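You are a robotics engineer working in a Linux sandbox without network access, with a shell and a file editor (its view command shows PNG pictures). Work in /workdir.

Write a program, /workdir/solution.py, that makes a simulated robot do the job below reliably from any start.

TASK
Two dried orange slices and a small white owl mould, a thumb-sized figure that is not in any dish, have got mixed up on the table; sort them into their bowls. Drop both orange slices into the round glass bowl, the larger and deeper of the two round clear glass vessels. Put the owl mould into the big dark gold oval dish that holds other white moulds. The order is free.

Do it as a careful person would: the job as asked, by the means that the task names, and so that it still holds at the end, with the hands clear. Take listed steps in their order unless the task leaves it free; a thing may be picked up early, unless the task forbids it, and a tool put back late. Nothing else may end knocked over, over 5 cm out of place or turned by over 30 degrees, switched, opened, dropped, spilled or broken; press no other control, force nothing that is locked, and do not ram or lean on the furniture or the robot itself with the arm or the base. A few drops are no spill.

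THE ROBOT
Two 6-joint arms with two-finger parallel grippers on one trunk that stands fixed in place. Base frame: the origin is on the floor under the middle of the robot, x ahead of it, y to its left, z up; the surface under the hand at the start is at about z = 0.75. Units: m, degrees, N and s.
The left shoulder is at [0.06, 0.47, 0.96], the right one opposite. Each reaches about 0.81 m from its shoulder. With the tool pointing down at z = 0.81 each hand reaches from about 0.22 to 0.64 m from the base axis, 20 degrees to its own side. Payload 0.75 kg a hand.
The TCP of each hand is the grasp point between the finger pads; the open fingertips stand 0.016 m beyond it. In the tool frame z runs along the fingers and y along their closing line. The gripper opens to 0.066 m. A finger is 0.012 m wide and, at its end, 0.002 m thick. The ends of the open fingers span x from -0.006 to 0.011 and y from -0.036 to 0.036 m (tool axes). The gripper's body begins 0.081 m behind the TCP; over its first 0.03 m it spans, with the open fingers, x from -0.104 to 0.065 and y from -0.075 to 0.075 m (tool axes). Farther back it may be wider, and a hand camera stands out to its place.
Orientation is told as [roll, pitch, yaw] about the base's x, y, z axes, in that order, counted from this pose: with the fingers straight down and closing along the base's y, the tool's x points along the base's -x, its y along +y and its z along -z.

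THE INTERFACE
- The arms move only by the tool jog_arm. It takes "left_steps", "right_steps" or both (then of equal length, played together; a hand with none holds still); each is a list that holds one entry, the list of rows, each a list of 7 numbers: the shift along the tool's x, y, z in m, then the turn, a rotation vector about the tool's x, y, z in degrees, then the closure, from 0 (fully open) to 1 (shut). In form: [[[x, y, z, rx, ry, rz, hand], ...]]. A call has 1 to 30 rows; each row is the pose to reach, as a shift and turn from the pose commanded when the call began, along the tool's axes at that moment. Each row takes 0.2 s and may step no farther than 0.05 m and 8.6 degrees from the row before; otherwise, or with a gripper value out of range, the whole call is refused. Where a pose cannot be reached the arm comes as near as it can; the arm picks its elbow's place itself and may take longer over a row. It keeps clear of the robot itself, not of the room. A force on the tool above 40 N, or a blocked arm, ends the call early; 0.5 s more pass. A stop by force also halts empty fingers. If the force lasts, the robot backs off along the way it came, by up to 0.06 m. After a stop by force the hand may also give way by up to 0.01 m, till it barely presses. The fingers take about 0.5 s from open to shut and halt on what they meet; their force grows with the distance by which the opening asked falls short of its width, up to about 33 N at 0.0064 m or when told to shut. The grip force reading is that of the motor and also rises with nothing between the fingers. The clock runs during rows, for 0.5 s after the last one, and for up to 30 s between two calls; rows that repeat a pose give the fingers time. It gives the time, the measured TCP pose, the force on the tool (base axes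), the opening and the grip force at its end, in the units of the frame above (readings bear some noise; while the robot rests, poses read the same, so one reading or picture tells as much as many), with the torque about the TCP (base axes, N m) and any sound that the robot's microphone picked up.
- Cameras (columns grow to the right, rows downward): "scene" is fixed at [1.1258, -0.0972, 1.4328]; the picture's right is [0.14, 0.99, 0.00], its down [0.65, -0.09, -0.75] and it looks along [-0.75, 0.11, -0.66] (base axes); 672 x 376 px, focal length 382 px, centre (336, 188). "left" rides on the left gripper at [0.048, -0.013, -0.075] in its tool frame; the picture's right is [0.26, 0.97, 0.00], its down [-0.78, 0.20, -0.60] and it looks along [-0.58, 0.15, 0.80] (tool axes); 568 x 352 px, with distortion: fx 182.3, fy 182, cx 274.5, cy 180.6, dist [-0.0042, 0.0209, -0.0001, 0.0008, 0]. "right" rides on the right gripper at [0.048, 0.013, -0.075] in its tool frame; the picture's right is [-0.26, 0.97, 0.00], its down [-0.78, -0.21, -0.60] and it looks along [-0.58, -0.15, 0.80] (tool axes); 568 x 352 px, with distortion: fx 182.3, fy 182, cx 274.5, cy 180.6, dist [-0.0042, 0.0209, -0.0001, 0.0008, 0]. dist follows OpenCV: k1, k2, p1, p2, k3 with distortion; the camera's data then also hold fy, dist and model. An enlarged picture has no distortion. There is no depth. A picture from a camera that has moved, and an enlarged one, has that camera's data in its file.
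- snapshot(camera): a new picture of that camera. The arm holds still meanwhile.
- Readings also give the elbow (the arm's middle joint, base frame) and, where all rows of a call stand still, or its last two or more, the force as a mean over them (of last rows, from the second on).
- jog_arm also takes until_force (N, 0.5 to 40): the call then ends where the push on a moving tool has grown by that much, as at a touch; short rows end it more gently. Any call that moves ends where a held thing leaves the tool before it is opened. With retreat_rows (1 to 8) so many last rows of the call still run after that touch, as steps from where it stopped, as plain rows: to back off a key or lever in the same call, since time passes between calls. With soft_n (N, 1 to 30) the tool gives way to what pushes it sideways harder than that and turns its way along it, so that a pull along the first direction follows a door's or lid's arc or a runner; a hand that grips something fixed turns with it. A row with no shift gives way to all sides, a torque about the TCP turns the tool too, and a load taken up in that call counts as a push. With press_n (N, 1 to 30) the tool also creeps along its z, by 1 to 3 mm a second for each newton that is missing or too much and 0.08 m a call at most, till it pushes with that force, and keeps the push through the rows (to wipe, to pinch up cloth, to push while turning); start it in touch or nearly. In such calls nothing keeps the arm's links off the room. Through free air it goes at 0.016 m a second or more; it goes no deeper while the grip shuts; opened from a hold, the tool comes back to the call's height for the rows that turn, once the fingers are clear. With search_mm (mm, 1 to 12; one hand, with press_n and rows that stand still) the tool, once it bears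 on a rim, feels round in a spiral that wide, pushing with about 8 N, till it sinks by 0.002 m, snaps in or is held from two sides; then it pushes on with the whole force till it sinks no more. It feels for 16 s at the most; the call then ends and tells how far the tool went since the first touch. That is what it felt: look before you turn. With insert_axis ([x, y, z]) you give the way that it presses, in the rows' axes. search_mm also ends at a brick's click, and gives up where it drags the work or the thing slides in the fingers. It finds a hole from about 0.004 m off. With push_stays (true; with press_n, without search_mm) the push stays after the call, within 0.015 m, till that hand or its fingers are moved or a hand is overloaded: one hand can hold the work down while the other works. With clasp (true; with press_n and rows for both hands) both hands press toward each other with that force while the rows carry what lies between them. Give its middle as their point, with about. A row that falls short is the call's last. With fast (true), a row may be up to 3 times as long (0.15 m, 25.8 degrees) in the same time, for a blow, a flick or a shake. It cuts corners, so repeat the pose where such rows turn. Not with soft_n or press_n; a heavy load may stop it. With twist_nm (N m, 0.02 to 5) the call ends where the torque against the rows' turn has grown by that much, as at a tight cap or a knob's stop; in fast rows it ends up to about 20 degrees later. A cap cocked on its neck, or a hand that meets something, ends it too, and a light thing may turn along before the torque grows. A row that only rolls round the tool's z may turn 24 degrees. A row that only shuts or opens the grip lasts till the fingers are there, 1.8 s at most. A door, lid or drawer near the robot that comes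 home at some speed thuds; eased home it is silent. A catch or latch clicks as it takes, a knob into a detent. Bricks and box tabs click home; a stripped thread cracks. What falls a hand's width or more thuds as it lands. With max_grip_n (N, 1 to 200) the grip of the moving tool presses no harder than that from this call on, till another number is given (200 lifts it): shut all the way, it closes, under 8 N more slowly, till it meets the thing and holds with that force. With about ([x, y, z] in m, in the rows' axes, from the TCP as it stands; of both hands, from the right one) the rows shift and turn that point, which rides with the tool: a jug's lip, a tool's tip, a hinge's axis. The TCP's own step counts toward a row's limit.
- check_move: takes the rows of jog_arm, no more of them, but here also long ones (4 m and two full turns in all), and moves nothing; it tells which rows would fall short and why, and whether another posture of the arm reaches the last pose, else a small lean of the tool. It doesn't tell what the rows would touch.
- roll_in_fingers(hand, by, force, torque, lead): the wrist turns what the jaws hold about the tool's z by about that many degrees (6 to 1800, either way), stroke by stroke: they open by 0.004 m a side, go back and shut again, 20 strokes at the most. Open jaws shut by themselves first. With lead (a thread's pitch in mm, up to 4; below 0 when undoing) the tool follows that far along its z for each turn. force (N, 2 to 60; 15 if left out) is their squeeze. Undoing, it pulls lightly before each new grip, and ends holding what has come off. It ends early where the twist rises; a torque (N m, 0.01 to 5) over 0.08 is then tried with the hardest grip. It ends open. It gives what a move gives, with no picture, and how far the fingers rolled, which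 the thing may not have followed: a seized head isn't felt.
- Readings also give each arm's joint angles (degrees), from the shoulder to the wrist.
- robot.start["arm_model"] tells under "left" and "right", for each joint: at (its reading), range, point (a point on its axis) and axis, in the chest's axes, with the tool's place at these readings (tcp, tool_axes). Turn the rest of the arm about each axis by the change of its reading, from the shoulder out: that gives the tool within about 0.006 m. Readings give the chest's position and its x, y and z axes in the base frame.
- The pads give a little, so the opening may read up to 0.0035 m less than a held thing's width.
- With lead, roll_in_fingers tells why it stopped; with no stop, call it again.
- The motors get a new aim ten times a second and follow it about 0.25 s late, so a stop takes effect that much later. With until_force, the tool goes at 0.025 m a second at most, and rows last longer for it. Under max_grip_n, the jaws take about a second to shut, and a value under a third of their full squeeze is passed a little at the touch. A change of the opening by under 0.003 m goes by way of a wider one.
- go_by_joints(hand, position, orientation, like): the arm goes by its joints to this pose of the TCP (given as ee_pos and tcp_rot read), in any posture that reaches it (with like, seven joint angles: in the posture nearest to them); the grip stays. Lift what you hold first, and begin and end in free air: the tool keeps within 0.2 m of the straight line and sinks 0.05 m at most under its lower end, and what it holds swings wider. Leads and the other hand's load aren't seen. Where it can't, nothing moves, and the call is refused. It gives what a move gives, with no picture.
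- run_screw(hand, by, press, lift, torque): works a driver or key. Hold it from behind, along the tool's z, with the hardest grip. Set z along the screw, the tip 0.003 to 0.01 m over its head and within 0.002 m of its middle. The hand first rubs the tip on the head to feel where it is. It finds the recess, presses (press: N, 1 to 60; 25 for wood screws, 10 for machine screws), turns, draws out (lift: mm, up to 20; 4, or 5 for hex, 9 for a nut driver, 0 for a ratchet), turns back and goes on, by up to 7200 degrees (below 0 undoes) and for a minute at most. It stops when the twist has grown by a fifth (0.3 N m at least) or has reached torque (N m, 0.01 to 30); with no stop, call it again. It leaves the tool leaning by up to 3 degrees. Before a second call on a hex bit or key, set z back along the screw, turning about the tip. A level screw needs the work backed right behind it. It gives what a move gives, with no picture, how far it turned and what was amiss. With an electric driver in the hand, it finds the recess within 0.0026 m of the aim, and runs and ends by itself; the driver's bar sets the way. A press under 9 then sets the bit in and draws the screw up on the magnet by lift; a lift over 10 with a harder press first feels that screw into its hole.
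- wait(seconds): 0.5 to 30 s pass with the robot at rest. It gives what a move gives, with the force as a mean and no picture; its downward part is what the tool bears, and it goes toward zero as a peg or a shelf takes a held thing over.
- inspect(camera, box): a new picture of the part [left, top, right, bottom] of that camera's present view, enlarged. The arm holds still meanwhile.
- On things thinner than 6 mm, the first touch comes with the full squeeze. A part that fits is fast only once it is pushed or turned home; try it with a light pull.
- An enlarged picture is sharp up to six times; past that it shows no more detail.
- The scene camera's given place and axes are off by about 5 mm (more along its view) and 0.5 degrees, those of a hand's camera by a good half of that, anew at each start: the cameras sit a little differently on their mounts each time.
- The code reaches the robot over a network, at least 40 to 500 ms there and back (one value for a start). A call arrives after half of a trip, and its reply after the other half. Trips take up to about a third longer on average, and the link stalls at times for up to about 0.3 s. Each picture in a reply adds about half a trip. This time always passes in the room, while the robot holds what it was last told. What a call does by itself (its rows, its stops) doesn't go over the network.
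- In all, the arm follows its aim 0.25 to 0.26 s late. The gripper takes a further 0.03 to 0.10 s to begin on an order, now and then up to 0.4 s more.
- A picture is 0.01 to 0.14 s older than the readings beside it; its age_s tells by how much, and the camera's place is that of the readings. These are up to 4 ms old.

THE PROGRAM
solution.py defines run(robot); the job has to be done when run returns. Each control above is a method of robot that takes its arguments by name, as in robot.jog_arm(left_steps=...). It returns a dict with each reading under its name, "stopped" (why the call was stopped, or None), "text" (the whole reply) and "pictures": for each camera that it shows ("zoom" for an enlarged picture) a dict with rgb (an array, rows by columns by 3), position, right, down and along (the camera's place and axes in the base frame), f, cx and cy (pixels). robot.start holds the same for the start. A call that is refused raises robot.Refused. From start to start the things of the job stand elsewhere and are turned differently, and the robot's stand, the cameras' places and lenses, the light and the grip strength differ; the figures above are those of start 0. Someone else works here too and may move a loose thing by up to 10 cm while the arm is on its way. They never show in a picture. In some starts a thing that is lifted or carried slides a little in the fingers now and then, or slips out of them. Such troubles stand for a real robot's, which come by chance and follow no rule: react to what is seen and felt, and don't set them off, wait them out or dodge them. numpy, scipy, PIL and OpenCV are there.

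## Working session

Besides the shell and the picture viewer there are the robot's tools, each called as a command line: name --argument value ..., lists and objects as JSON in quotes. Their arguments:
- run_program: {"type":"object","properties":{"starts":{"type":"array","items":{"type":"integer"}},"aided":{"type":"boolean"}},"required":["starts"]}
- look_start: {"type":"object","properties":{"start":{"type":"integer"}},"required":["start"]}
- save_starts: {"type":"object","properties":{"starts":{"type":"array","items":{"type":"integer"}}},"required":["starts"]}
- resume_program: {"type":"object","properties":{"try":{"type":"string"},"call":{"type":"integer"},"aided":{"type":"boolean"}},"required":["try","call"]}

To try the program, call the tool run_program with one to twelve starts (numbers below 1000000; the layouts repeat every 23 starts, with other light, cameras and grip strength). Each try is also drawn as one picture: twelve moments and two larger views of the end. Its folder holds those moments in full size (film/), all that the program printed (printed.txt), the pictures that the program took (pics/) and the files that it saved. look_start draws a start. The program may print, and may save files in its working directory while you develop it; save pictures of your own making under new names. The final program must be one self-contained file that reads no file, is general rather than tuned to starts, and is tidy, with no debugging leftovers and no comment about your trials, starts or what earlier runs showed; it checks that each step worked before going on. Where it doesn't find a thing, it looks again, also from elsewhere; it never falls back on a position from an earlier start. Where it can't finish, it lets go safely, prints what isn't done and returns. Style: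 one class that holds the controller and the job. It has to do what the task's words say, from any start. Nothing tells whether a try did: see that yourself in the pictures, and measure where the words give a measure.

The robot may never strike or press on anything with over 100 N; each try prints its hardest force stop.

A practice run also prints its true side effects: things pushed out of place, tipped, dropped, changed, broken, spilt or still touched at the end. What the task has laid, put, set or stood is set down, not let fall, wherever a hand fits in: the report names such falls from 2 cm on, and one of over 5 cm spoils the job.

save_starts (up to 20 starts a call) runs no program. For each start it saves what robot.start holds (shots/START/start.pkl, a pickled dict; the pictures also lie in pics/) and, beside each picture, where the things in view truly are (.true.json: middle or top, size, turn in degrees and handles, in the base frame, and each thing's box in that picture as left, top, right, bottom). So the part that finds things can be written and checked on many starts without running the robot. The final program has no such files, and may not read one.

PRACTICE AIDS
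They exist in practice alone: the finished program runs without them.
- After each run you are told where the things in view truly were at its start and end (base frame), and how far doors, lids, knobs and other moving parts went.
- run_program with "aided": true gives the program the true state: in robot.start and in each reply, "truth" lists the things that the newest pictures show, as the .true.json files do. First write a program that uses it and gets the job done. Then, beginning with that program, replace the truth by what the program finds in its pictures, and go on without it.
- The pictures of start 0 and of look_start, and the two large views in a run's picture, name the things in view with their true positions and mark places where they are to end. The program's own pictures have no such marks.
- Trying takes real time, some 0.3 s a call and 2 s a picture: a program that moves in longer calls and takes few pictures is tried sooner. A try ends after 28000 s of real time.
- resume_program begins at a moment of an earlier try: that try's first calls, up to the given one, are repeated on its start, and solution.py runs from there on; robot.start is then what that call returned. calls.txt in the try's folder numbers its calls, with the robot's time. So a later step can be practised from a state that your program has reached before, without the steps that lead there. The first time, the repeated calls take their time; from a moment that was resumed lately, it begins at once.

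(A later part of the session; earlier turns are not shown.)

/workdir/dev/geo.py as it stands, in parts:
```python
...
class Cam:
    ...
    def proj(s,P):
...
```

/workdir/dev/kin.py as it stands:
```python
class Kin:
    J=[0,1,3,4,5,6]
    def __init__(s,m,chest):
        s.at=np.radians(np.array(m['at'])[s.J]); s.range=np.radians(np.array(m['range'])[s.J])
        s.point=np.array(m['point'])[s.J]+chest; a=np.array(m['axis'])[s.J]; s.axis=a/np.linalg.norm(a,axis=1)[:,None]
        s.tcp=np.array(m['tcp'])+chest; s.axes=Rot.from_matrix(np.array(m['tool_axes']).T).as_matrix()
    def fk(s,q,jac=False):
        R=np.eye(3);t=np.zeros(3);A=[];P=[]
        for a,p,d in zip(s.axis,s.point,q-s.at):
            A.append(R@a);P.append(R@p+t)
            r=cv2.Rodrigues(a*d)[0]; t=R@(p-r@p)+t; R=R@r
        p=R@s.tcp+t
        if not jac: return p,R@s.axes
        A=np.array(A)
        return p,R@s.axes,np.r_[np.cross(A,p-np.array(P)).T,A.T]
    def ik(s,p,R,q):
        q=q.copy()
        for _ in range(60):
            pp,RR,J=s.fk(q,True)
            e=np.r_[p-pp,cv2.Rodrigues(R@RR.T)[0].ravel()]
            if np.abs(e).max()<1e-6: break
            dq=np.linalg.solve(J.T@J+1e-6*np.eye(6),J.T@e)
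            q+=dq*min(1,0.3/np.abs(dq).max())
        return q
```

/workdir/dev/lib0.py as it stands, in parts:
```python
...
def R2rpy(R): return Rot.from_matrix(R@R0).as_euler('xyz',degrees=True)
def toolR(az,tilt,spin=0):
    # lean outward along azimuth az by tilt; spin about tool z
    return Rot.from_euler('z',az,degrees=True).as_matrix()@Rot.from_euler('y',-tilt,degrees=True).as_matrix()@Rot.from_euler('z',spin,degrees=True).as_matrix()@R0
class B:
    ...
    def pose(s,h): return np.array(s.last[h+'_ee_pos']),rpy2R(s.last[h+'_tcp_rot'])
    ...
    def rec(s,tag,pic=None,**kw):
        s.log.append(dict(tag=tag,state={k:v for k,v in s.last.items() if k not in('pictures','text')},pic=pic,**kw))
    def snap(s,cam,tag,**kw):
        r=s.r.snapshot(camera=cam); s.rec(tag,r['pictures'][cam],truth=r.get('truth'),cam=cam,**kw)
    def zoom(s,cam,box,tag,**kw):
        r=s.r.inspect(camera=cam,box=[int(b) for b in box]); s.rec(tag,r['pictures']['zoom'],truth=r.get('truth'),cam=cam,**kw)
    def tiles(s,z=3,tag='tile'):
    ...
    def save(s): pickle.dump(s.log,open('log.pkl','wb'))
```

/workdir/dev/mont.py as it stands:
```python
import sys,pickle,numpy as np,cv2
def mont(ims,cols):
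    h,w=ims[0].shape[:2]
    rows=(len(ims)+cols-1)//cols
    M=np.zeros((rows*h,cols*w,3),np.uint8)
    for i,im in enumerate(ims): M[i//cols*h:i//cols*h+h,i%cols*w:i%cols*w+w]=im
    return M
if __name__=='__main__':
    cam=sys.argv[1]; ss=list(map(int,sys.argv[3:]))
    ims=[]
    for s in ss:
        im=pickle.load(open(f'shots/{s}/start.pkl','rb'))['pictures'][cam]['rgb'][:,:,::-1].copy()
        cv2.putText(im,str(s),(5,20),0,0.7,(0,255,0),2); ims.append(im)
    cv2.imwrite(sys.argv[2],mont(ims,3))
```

```bash
cd /workdir; cat runs/005_start0/printed.txt | sed -e 's/  */ /g' | cut -c1-220
```

```text
gbj 4.2 q [49.62 14.4 85.56 0.03 82.49 5.26] fkerr 0.04 cmd-q [ 0.22 -2.19 0.07 -0.02 -0.29 -0.47] p [ 1.5 -0.6 -15.6] tau [-0.09 -0.35 -5.16 0.07 -3.35 0.02]
wait 5.8 q [49.78 14.35 85.65 -0.07 82.46 5.24] fkerr 0.07 cmd-q [ 0.06 -2.14 -0.01 0.08 -0.26 -0.44] p [ 0.7 -0.3 -15.7] tau [-0.22 -0.1 -4.83 0. -3.24 0.03]
wait 7.5 q [49.79 14.31 85.7 -0.07 82.45 5.25] fkerr 0.07 cmd-q [ 0.05 -2.1 -0.07 0.08 -0.25 -0.45] p [ 0.5 -0.4 -15.7] tau [-0.48 0.66 -2.23 -0.12 -1.91 0.06]
wait 9.1 q [49.81 14.31 85.67 -0.07 82.48 5.27] fkerr 0.08 cmd-q [ 0.03 -2.1 -0.04 0.08 -0.28 -0.47] p [ 0.4 -0.3 -15.5] tau [-0.36 0.96 -1.81 -0.03 -1.76 0.09]
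[0, 0, -0.05] 10.1 q [49.78 14.33 92.52 0.04 73.59 4.82] fkerr 0.08 cmd-q [ 0.06 -0.08 -0.02 -0.04 -0.29 -0.03] p [-0.5 -1.1 -0.7] tau [-0.29 -2.48 -2.3 -0.27 -0.15 -0.01]
wait 11.7 q [49.78 14.54 92.51 0.05 73.49 4.82] fkerr 0.09 cmd-q [ 0.06 -0.29 -0.02 -0.04 -0.19 -0.03] p [-0.3 -0.8 -2.2] tau [ 0.16 -2.16 -1.94 0.01 -0.04 0.03]
wait 13.4 q [49.78 14.52 92.65 0.05 73.38 4.82] fkerr 0.05 cmd-q [ 0.06 -0.27 -0.15 -0.04 -0.08 -0.03] p [-0.5 -1. -2.7] tau [ 0.09 -1.92 -1.87 -0.06 -0.11 0. ]
wait 15.0 q [49.78 14.59 92.66 0.06 73.39 4.82] fkerr 0.06 cmd-q [ 0.06 -0.34 -0.17 -0.05 -0.09 -0.03] p [-0.6 -1.1 -3.3] tau [ 0.07 -1.66 -1.85 -0.1 -0.27 -0.02]
[0, 0, -0.003] 15.8 q [49.8 14.55 92.98 0.04 72.91 4.84] fkerr 0.09 cmd-q [ 0.04 -0.13 -0.13 -0.04 -0.14 -0.05] p [-0.6 -1. -1.6] tau [ 0.57 -2.49 -2.81 0.15 -0.46 -0.04]
[0, 0, -0.003] 16.6 q [49.78 14.84 93.16 0.04 72.45 4.82] fkerr 0.05 cmd-q [ 0.06 -0.25 0.04 -0.04 -0.19 -0.03] p [-0.1 -0.6 -1.6] tau [-0.14 -2.63 -2.74 -0.14 -0.39 0.01]
[0, 0, -0.003] 17.5 q [49.82 15.04 93.49 0.03 71.82 4.86] fkerr 0.08 cmd-q [ 0.02 -0.27 0.06 -0.03 -0.09 -0.07] p [ 0. -0.1 -1.7] tau [-0.5 -2.37 -2.4 -0.3 -0.23 0.03]
[0, 0, -0.003] 18.3 q [49.8 15.12 93.77 0.04 71.55 4.84] fkerr 0.06 cmd-q [ 0.04 -0.17 0.12 -0.04 -0.34 -0.05] p [-0.3 -0.6 -0.7] tau [-0.21 -2.57 -2.55 -0.15 -0.27 0.03]
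[0, 0, 0.005] 19.1 q [49.77 15.11 93.82 0.06 71.71 4.81] fkerr 0.09 cmd-q [ 0.07 -0.47 -0.5 -0.05 0.37 -0.02] p [-0.7 -1.3 -5.9] tau [ 0.04 0.02 2. -0.09 1.1 -0.01]
[0, 0, 0.005] 20.0 q [49.82 15.07 93.79 0.02 72.49 4.77] fkerr 0.09 cmd-q [ 0.02 -0.71 -1.05 -0.01 0.46 0.02] p [ -2.5 -3.1 -10.4] tau [-0.24 2.02 4.64 -0.16 1.99 0.02]
[0, 0, 0.005] 20.8 q [49.78 15.1 93.23 0.05 73.42 4.72] fkerr 0.08 cmd-q [ 0.06 -1.01 -1.1 -0.04 0.41 0.07] p [ -2.6 -3.5 -12.8] tau [ 0.22 2.28 4.38 0.01 1.7 -0.02]
[0, 0, 0.005] 21.7 q [49.8 15.13 92.55 0.07 74.27 4.73] fkerr 0.05 cmd-q [ 0.04 -1.3 -1.03 -0.06 0.43 0.06] p [ -2.4 -3. -14.6] tau [-0.23 2.78 4.33 -0.17 1.43 -0.01]
[0, 0, 0.005] 22.5 q [49.77 15.07 91.76 0.07 75.22 4.7 ] fkerr 0.04 cmd-q [ 0.07 -1.49 -0.87 -0.07 0.36 0.09] p [ -1.8 -2.6 -15.2] tau [ 0.23 2.76 3.64 0.01 0.95 -0.02]
[0, 0, 0.005] 23.3 q [49.76 15.03 91.25 0.1 76.07 4.68] fkerr 0.07 cmd-q [ 0.08 -1.68 -1.02 -0.09 0.39 0.11] p [ -2.1 -2.9 -17.3] tau [ 0.35 3.25 3.37 0.05 0.46 -0.01]
[0, 0, 0.005] 24.2 q [49.77 15.07 90.69 0.13 76.89 4.69] fkerr 0.07 cmd-q [ 0.07 -1.93 -1.13 -0.12 0.46 0.1 ] p [ -2.3 -2.9 -19.7] tau [ 0.16 3.25 3.07 0. 0.23 -0.03]
[0, 0, 0.005] 25.0 q [49.83 15.05 89.81 0.03 77.9 4.77] fkerr 0.07 cmd-q [ 0.01 -2.11 -0.93 -0.03 0.34 0.02] p [ -1.9 -2.2 -20.1] tau [0.07 3.11 2.67 0.02 0.04 0.02]
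wait 26.6 q [49.75 15. 89.71 0.12 77.93 4.68] fkerr 0.05 cmd-q [ 0.08 -2.07 -0.84 -0.12 0.31 0.11] p [ -1.5 -2.1 -19.3] tau [ 0.13 3.48 2.67 -0.01 -0.12 0.02]
wait 28.3 q [49.76 14.96 89.64 0.12 77.95 4.68] fkerr 0.06 cmd-q [ 0.08 -2.02 -0.77 -0.11 0.29 0.11] p [ -1.3 -1.9 -18.6] tau [-0.1 2.22 0.92 -0.14 -0.72 0.01]
wait 29.9 q [49.78 14.87 89.67 0.11 77.91 4.71] fkerr 0.07 cmd-q [ 0.06 -1.93 -0.79 -0.1 0.33 0.09] p [ -1.4 -1.8 -18.1] tau [ 0.19 2.69 1.15 0.06 -0.79 0. ]
[0, 0, 0.05] 30.9 q [49.75 13.77 82.08 0.13 86.9 4.69] fkerr 0.05 cmd-q [ 0.09 -2.06 -1.11 -0.12 0.47 0.1 ] p [ -0.2 -0.6 -20.8] tau [-0.25 3.42 2.71 -0.2 -0.06 -0.02]
wait 32.6 q [49.77 13.79 81.8 0.13 87.15 4.72] fkerr 0.1 cmd-q [ 0.07 -2.08 -0.83 -0.13 0.21 0.08] p [ -0.2 -0.3 -19.5] tau [-0.43 3.05 2.22 -0.31 -0.28 -0.04]
wait 34.2 q [49.78 13.75 81.7 0.12 87.19 4.73] fkerr 0.1 cmd-q [ 0.05 -2.04 -0.74 -0.12 0.17 0.07] p [ -0.1 -0.1 -18.7] tau [ 0.21 2.59 1.56 0.05 -0.52 0.01]
wait 35.8 q [49.78 13.68 81.68 0.11 87.18 4.62] fkerr 0.08 cmd-q [ 0.06 -1.97 -0.71 -0.1 0.19 0.17] p [ 0. -0.1 -18.1] tau [ 0.04 2.45 1.22 -0.11 -0.66 -0.06]
[0, 0, -0.005] 36.6 q [49.86 13.65 81.69 0.07 86.7 4.8 ] fkerr 0.1 cmd-q [-0.02 -1.89 0.16 -0.07 -0.27 -0.01] p [ 0.7 1.4 -13. ] tau [-0.26 -0.84 -4.93 -0.17 -2.97 -0.02]
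[0, 0, -0.005] 37.5 q [49.86 13.6 82.73 0.08 85.72 4.8 ] fkerr 0.1 cmd-q [-0.02 -1.76 -0.02 -0.07 -0.22 -0.01] p [ 0.2 0.8 -13. ] tau [-0.1 -0.82 -4.82 -0.1 -2.88 -0.01]
[0, 0, -0.005] 38.3 q [49.83 13.66 83.41 0.07 84.88 4.77] fkerr 0.09 cmd-q [ 0.01 -1.74 0.14 -0.06 -0.3 0.02] p [ 0.5 0.8 -12. ] tau [-0.28 -0.91 -4.77 -0.12 -2.81 -0.02]
[0, 0, -0.005] 39.2 q [49.8 13.63 84.28 0.16 83.93 4.73] fkerr 0.06 cmd-q [ 0.04 -1.61 0.09 -0.15 -0.27 0.06] p [ 0.2 0.6 -11.3] tau [ 0.07 -1.18 -4.76 -0.06 -2.61 -0.05]
[0, 0, -0.005] 40.0 q [49.8 13.66 84.99 0.14 83. 4.74] fkerr 0.11 cmd-q [ 0.04 -1.52 0.18 -0.14 -0.25 0.05] p [ 0.4 0.8 -10.2] tau [-0.11 -1.47 -4.82 -0.13 -2.52 -0.05]
[0, 0, -0.005] 40.9 q [49.78 13.55 85.87 0.12 82.02 4.71] fkerr 0.08 cmd-q [ 0.06 -1.28 0.08 -0.12 -0.19 0.08] p [ 0.3 0.3 -9. ] tau [ 0.25 -1.57 -4.29 0.09 -2.06 0. ]
[0, 0, -0.005] 41.7 q [49.85 13.64 86.52 0.12 81.19 4.78] fkerr 0.09 cmd-q [-0.01 -1.22 0.19 -0.11 -0.26 0.01] p [ 0. 0.7 -8. ] tau [ 0.35 -1.73 -4.14 0.13 -1.89 0.02]
[0, 0, -0.005] 42.5 q [49.82 13.58 87.03 0.1 80.54 4.75] fkerr 0.05 cmd-q [ 0.02 -1. 0.42 -0.09 -0.51 0.04] p [ 0.2 0.5 -5.2] tau [ 0.14 -2.04 -3.57 0.02 -1.25 0.04]
[0, 0, -0.06] 45.5 q [49.73 15.6 94.97 0.15 69.87 4.64] fkerr 0.07 cmd-q [ 0.11 -0.02 0. -0.14 -0.38 0.16] p [-0.6 -1.2 -0.1] tau [ 0.17 -2.45 -2.57 0.05 -0.35 -0.01]
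[0.002, -0.002, 0] 46.4 q [49.57 15.63 95.04 0.15 69.77 4.47] fkerr 0.13 cmd-q [-0.11 -0.09 -0.01 -0.14 -0.29 -0.07] p [-1.7 0. -0.7] tau [ 0.19 -2.2 -2.52 0.08 -0.43 0.02]
[0.002, -0.002, 0] 47.2 q [49.13 15.72 95.01 0.15 69.81 4.03] fkerr 0.07 cmd-q [-0.06 -0.22 0.08 -0.14 -0.35 -0.01] p [-1.3 -0.1 -1.2] tau [ 0.72 -1.81 -1.09 0.27 0.4 0.02]
[0.002, -0.002, 0] 48.1 q [48.76 15.76 94.98 0.15 69.9 3.66] fkerr 0.1 cmd-q [-0.08 -0.29 0.16 -0.15 -0.47 -0.03] p [-1.4 0. -1.3] tau [ 0.17 -1.82 -0.97 0.05 0.41 0.02]
[0.002, -0.002, 0] 48.9 q [48.42 15.88 95.02 0.15 69.84 3.22] fkerr 0.08 cmd-q [-0.12 -0.44 0.16 -0.15 -0.42 0.03] p [-1.6 0.3 -2.4] tau [ 0.27 -0.77 0.68 0.08 1.05 0.01]
[0.002, -0.002, 0] 49.8 q [48.02 15.87 95.06 0.15 69.82 2.92] fkerr 0.08 cmd-q [-0.11 -0.46 0.17 -0.15 -0.41 -0.06] p [-1.5 0.3 -2.5] tau [ 0.11 -1.6 -1.38 0.07 0.01 0.03]
[0.002, -0.002, 0] 50.6 q [47.66 15.89 95.05 0.15 69.81 2.57] fkerr 0.05 cmd-q [-0.14 -0.5 0.21 -0.14 -0.41 -0.1 ] p [-1.5 0.6 -2.6] tau [ 0.5 -1.35 -1.21 0.25 0.04 0.06]
[0.002, -0.002, 0] 51.4 q [47.23 15.87 95.12 0.14 69.75 2.14] fkerr 0.05 cmd-q [-0.1 -0.5 0.17 -0.14 -0.37 -0.05] p [-1.3 0.3 -2.8] tau [ 0.32 -1.64 -1.34 0.15 0.11 0.01]
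[0.002, -0.002, 0] 52.2 q [46.88 15.94 95.05 0.13 69.75 1.69] fkerr 0.05 cmd-q [-0.14 -0.59 0.26 -0.13 -0.37 0.01] p [-1.2 0.8 -3. ] tau [ 0.15 -2.03 -2.85 0.08 -0.75 0.03]
[-0.002, 0.002, 0] 53.1 q [46.9 15.93 95.11 0.13 69.7 1.71] fkerr 0.09 cmd-q [ 0.23 -0.56 0.18 -0.13 -0.32 0.38] p [ 0.6 -1.2 -3.2] tau [-0.2 -1.79 -2.23 -0.12 -0.41 -0.07]
[-0.002, 0.002, 0] 54.0 q [47.21 15.89 95.24 0.14 69.61 2.12] fkerr 0.09 cmd-q [ 0.31 -0.51 0.02 -0.14 -0.21 0.36] p [ 0.7 -1.9 -3.6] tau [-0.41 -1.83 -1.71 -0.25 -0.01 -0.04]
[-0.002, 0.002, 0] 54.8 q [47.71 15.94 95.22 0.15 69.58 2.62] fkerr 0.05 cmd-q [ 0.19 -0.52 0. -0.14 -0.17 0.24] p [ 0.1 -1.3 -3.8] tau [-0.47 -1.78 -1.76 -0.31 -0.09 -0.05]
[-0.002, 0.002, 0] 55.6 q [48. 15.92 95.3 0.15 69.52 2.91] fkerr 0.08 cmd-q [ 0.29 -0.49 -0.11 -0.15 -0.09 0.34] p [ 0.4 -2. -4.1] tau [-0.15 -1.54 -1.54 -0.12 -0.07 -0.02]
[-0.002, 0.002, 0] 56.5 q [48.38 15.95 95.29 0.16 69.51 3.28] fkerr 0.09 cmd-q [ 0.3 -0.48 -0.15 -0.15 -0.07 0.35] p [ 0.4 -2.1 -4.2] tau [-0.63 -1.47 -1.54 -0.35 -0.24 -0.01]
[-0.002, 0.002, 0] 57.3 q [48.81 15.99 95.21 0.17 69.64 3.6 ] fkerr 0.1 cmd-q [ 0.26 -0.48 -0.12 -0.16 -0.19 0.42] p [ 0. -2.1 -4.1] tau [-0.33 -0.42 0.51 -0.25 0.61 -0.04]
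[-0.002, 0.002, 0] 58.2 q [49.27 15.92 95.35 0.18 69.57 4.17] fkerr 0.08 cmd-q [ 0.18 -0.38 -0.32 -0.17 -0.09 0.24] p [-0.9 -2.2 -4.3] tau [-0.61 -0.74 0.11 -0.35 0.54 -0.04]
[-0.002, 0.002, 0] 59.0 q [49.69 15.98 95.28 0.18 69.58 4.58] fkerr 0.08 cmd-q [ 0.15 -0.4 -0.31 -0.18 -0.08 0.21] p [-1. -2. -4.4] tau [-0.3 -0.45 1.24 -0.26 1.14 -0.05]
[0.003, 0.003, 0] 59.8 q [49.77 16.6 94.69 0.09 69.65 4.69] fkerr 0.09 cmd-q [ 0.02 -0.27 -0.84 -0.08 0.22 0.05] p [-2.6 -2.9 -6.1] tau [-0.57 1.3 5.41 -0.31 2.88 -0.04]
[0.003, 0.003, 0] 60.7 q [49.71 17.12 93.72 0.18 69.99 4.6 ] fkerr 0.11 cmd-q [ 0.04 -0.04 -1. -0.18 0.25 0.1 ] p [-3.1 -3.2 -5.2] tau [-0.16 1.63 5.63 -0.12 2.93 -0.04]
[0.003, 0.003, 0] 61.5 q [49.7 18.03 92.5 0.19 70.41 4.59] fkerr 0.09 cmd-q [-0. -0.19 -0.93 -0.18 0.23 0.06] p [-3.2 -2.8 -6. ] tau [-0.17 1.28 5.2 -0.09 2.81 0.01]
[0.003, 0.003, 0] 62.3 q [49.7 18.72 91.39 0.18 70.72 4.6 ] fkerr 0.09 cmd-q [-0.05 -0.13 -0.98 -0.18 0.32 0.01] p [-3.4 -2.5 -5.8] tau [0.14 1.63 5.49 0.04 2.9 0.02]
[0.003, 0.003, 0] 63.2 q [49.69 19.55 90.05 0.19 71.34 4.58] fkerr 0.09 cmd-q [-0.08 -0.19 -0.82 -0.18 0.12 -0.02] p [-3.5 -2.2 -5.5] tau [0.24 1.83 5.92 0.01 3.16 0. ]
[0.003, 0.003, 0] 64.0 q [49.68 20.27 88.97 0.19 71.69 4.57] fkerr 0.09 cmd-q [-0.11 -0.14 -0.94 -0.18 0.19 -0.06] p [-3.9 -2.3 -5.7] tau [ 0.16 1.93 5.95 0.06 3.12 -0.01]
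[0.003, 0.003, 0] 64.9 q [49.65 21.09 87.85 0.19 72. 4.54] fkerr 0.09 cmd-q [-0.13 -0.18 -1.03 -0.18 0.32 -0.07] p [-4. -2.2 -6.5] tau [-0.09 1.53 5.9 -0.02 3.3 0.05]
[0.003, 0.003, 0] 65.7 q [49.55 22.02 86.35 0.19 72.56 4.45] fkerr 0.09 cmd-q [-0.08 -0.33 -0.77 -0.18 0.21 -0.02] p [-3.1 -1.8 -6.4] tau [0.43 1.63 5.82 0.16 3.27 0.01]
[-0.003, -0.003, 0] 66.5 q [49.58 22. 86.74 0.11 72.51 4.5 ] fkerr 0.04 cmd-q [-0.06 -1.09 0.08 -0.1 -0.19 -0.03] p [-1.2 -0.2 -8.1] tau [-0.05 -2.01 -3.96 0.02 -1.66 0.02]
[-0.003, -0.003, 0] 67.4 q [49.55 22.02 87.91 0.17 72.11 4.45] fkerr 0.07 cmd-q [ 0.01 -1.89 0.12 -0.17 -0.23 0.06] p [ -1.3 -0.8 -14. ] tau [-0.14 -1.07 -4.88 -0.07 -2.77 0. ]
[-0.003, -0.003, 0] 68.2 q [49.58 21.65 89.22 0.11 71.67 4.49] fkerr 0.05 cmd-q [ 0.03 -2.29 0.01 -0.11 -0.22 0.07] p [ -1.6 -1.7 -17.5] tau [-0.31 -0.36 -5.53 -0.13 -3.58 0.01]
[-0.003, -0.003, 0] 69.1 q [49.56 20.79 90.36 0.1 71.3 4.47] fkerr 0.1 cmd-q [ 0.09 -2.2 0.05 -0.1 -0.26 0.13] p [ -1.1 -1.9 -16.4] tau [-0.2 -0.11 -5.49 -0.07 -3.63 0.02]
[-0.003, -0.003, 0] 69.9 q [49.56 20.14 91.47 0.1 70.84 4.48] fkerr 0.07 cmd-q [ 0.14 -2.31 0.11 -0.1 -0.2 0.17] p [ -0.6 -1.8 -16.8] tau [ 0.42 -0.3 -5.4 0.19 -3.42 0.01]
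[-0.003, -0.003, 0] 70.8 q [49.59 19.41 92.62 0.1 70.41 4.51] fkerr 0.09 cmd-q [ 0.15 -2.34 0.1 -0.1 -0.16 0.19] p [ -0.5 -1.8 -16.9] tau [ 0.07 -0.4 -5.4 -0.01 -3.37 -0.01]
[-0.003, -0.003, 0] 71.6 q [49.57 18.52 93.77 0.1 70.06 4.49] fkerr 0.08 cmd-q [ 0.22 -2.19 0.09 -0.09 -0.2 0.26] p [ -0.1 -2.2 -15.7] tau [ 0.02 -0.38 -5.32 -0.06 -3.31 -0.05]
[-0.003, -0.003, 0] 72.4 q [49.68 18.01 94.59 0.11 69.84 4.59] fkerr 0.11 cmd-q [ 0.16 -2.43 0.38 -0.1 -0.35 0.2 ] p [ 0.1 -1.2 -15.9] tau [-0.5 -0.62 -5.53 -0.22 -3.3 0.02]
[-0.003, -0.003, 0] 73.3 q [49.72 17.2 95.69 0.1 69.46 4.63] fkerr 0.09 cmd-q [ 0.17 -2.37 0.39 -0.1 -0.33 0.21] p [ 0.3 -1.1 -15.2] tau [-0.47 -0.33 -5.21 -0.3 -3.2 -0.06]
[-0.003, -0.003, 0] 74.1 q [49.78 16.39 96.87 0.1 69.08 4.69] fkerr 0.09 cmd-q [ 0.16 -2.3 0.3 -0.1 -0.3 0.2 ] p [ 0. -1.3 -15. ] tau [-0.27 -0.56 -5.55 -0.18 -3.33 -0.05]
```

```bash
cd /workdir; python3 - <<'E'
import sys; sys.path.insert(0,'dev')
from geo import *
from mont import mont
L=pickle.load(open('runs/005_start0/log.pkl','rb'))
g=lambda im:(255*(im/255.)**0.55).astype(np.uint8)
ims=[cv2.resize(g(e['pic']['rgb']),(672,376)) for e in L if e['tag']=='finger']+[cv2.resize(g(e['pic']['rgb']),(672,376)) for e in L if e['tag']=='hand'][::3]
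cv2.imwrite('dev/a.png',mont(ims,2)[:,:,::-1])
E
```

```text
(no output)
```

View /workdir/dev/a.png

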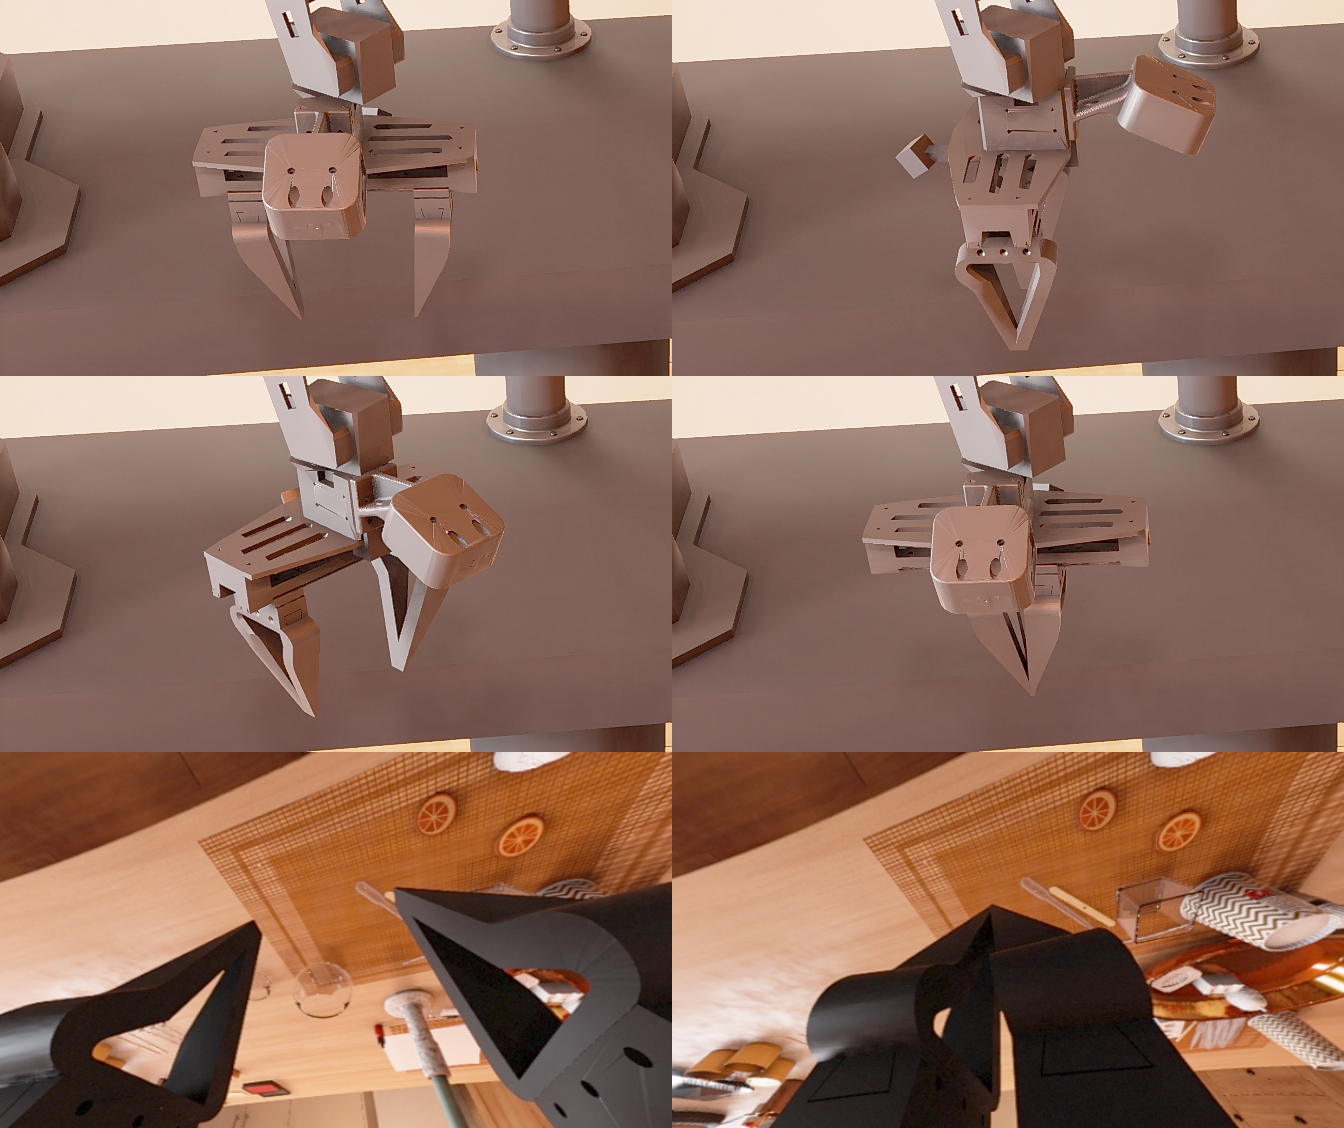

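```bash
cd /workdir; python3 - <<'E'
import sys; sys.path.insert(0,'dev')
from geo import *
from mont import mont
S=lambda s:pickle.load(open(f'shots/{s}/start.pkl','rb'))
def ray(c,u,v):
    d=c.R@np.array([(u-c.K[0,2])/c.K[0,0],(v-c.K[1,2])/c.K[1,1],1]); return d/np.linalg.norm(d)
def tri(obs):
    A=np.zeros((3,3));b=np.zeros(3)
    for s,u,v in obs:
        c=Cam(S(s)['pictures']['scene']); d=ray(c,u,v); P=np.eye(3)-np.outer(d,d); A+=P; b+=P@c.pos
    return np.linalg.solve(A,b)
print(tri([(0,108,141),(3,111,110),(5,45,229),(12,187,107),(7,198,112)]))
print(tri([(0,515,118),(3,517,116),(5,459,84),(12,586,178),(7,611,212)]))
ims=[]
g=lambda im:(255*(im/255.)**0.55).astype(np.uint8)
for s in (0,5,8,12,13,19):
    c=Cam(S(s)['pictures']['scene']); im=g(c.img).copy()
    for z in (0.83,0.80):
        P=np.array([[0.17,-0.58,z],[0.17,0.58,z],[-0.2,0.58,z],[-0.2,-0.58,z]])
        cv2.polylines(im,[np.int32(c.proj(P))],True,(0,255,0),1)
    ims.append(im)
cv2.imwrite('dev/a.png',mont(ims,2)[:,:,::-1])
for h in('left','right'):
    acc=np.mean([ (S(s)['pictures'][h]['rgb'].max(2)<45) for s in range(40)],0)
    cv2.imwrite(f'dev/acc_{h}.png',(acc*255).astype(np.uint8))
cv2.imwrite('dev/b.png',np.hstack([cv2.resize(cv2.imread(f'dev/acc_{h}.png'),None,fx=1.5,fy=1.5) for h in('left','right')]))
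E
```

```text
[ 0.17728454 -0.59435797  0.85191717]
[0.16467553 0.59789077 0.83250791]
```

View /workdir/dev/a.png

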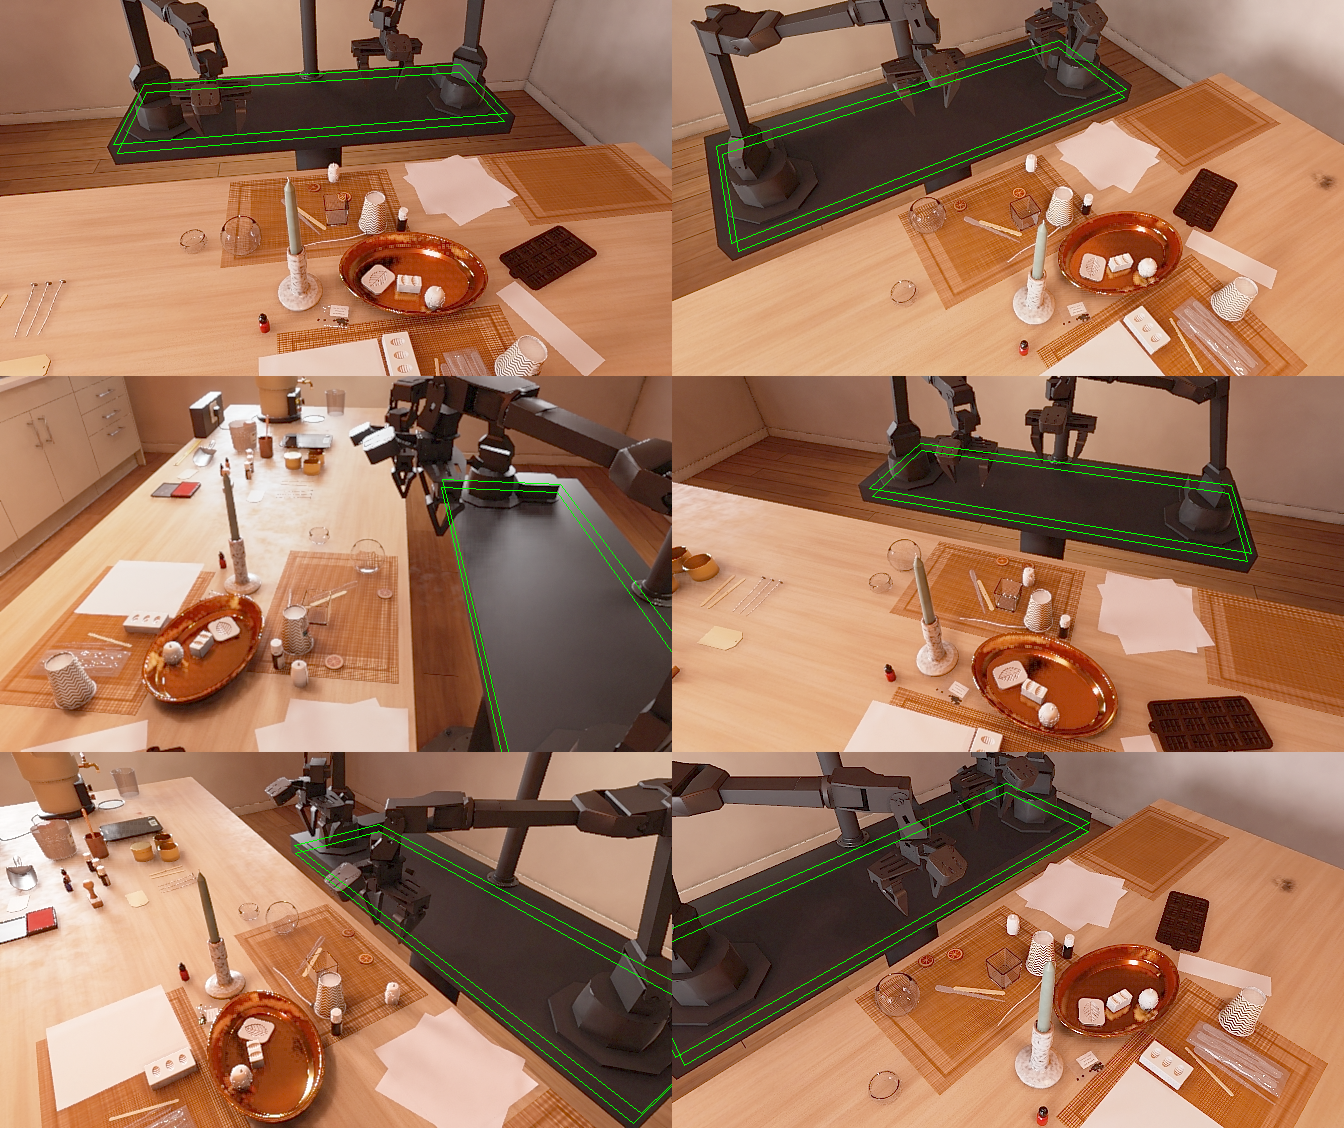

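View /workdir/dev/b.png

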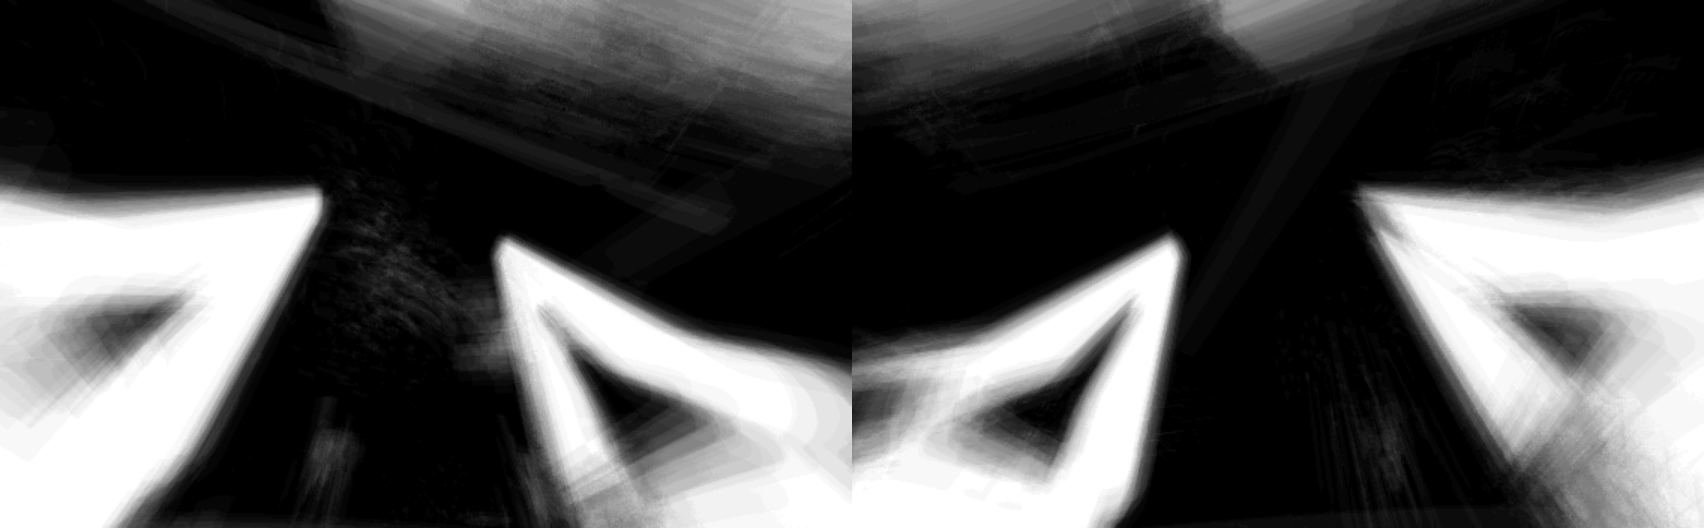

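```bash
cd /workdir; cat > dev/ctl.py <<'E'
HI=np.radians([0.22,-0.1,0.1,0.15,0.35,0.25]); LO=np.radians([-0.15,-2.2,-1.0,-0.15,-0.3,-0.15])
class C(B):
    def __init__(s,robot):
        B.__init__(s,robot)
        s.k={h:Kin(robot.start['arm_model'][h],np.array(robot.start['chest position'])) for h in('left','right')}
        s.qc={};s.hi={h:HI.copy() for h in s.k};s.lo={h:LO.copy() for h in s.k}; s.fr=[]
    def q(s,h): return np.radians(np.array(s.last[h+'_joint angles'])[Kin.J])
    def sync(s,h,p,R):
        s.last=s.r.go_by_joints(hand=h,position=list(p),orientation=list(R2rpy(R)))
        s.qc[h]=s.k[h].ik(np.array(p),R,s.q(h))
    def move(s,h,p,R,step=0.03,tag=''):
        k=s.k[h]; p=np.array(p); q=s.q(h); p0,Ra=k.fk(q); q0=q.copy()
        rv=Rot.from_matrix(R@Ra.T).as_rotvec()
        n=int(max(1,np.ceil(np.linalg.norm(p-p0)/step),np.ceil(np.degrees(np.linalg.norm(rv))/5)))
        pc,Rc=k.fk(s.qc[h]); rows=[]; qc=s.qc[h].copy(); qp=q.copy(); 
        for i in range(1,n+1):
            q=k.ik(p0+(p-p0)*i/n,Rot.from_rotvec(rv*i/n).as_matrix()@Ra,q)
            d=q-qp; up=d>0.001; dn=d<-0.001
            qc=np.where(up,q+s.hi[h],np.where(dn,q+s.lo[h],qc)); qp=np.where(up|dn,q,qp)
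            a,A=k.fk(qc)
            rows.append([*(Rc.T@(a-pc)),*Rot.from_matrix(Rc.T@A).as_rotvec(degrees=True),s.grip[h]])
        full=[];prev=np.array([0]*6+[s.grip[h]],float)
        for r in rows:
            r=np.array(r); m=int(max(1,np.ceil(np.linalg.norm((r-prev)[:3])/0.048),np.ceil(np.linalg.norm((r-prev)[3:6])/8.3)))
            full+=[list(map(float,prev+(r-prev)*j/m)) for j in range(1,m+1)]; prev=r
        s.last=s.r.jog_arm(**{h+'_steps':[full]}); s.qc[h]=qc
        qm=s.q(h); pm,Rm=s.pose(h)
        s.fr.append((h,q0,q,qc,qm,up,dn))
        print(h,tag,s.last['time_s'],s.last['stopped'],'err',np.round((pm-p)*1000,1),np.round(np.degrees(qm-q),2),'off',np.round(np.degrees(qc-qm),2),(up*1-dn*1))
E
cat dev/lib0.py dev/kin.py dev/ctl.py > solution.py; cat >> solution.py <<'E'
def run(robot):
    b=C(robot)
    np.set_printoptions(precision=2,suppress=True,linewidth=200)
    SG={'left':1,'right':-1}
    tuck={h:([0.14,0.25*g,1.06],toolR(-60*g,0)) for h,g in SG.items()}
    for h in SG: b.sync(h,*tuck[h])
    b.tiles()
    for h,g in SG.items():
        for x,y in((0.25,0.22),(0.39,0.22),(0.30,0.03)):
            b.move(h,[x,y*g,1.03],toolR(-15*g,0))
            b.zoom(h,[132,0,416,176],'view')
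        b.snap(h,'wide')
        b.move(h,*tuck[h])
    b.rec('fr',fr=b.fr)
    b.save()
E
```

```text
(no output)
```

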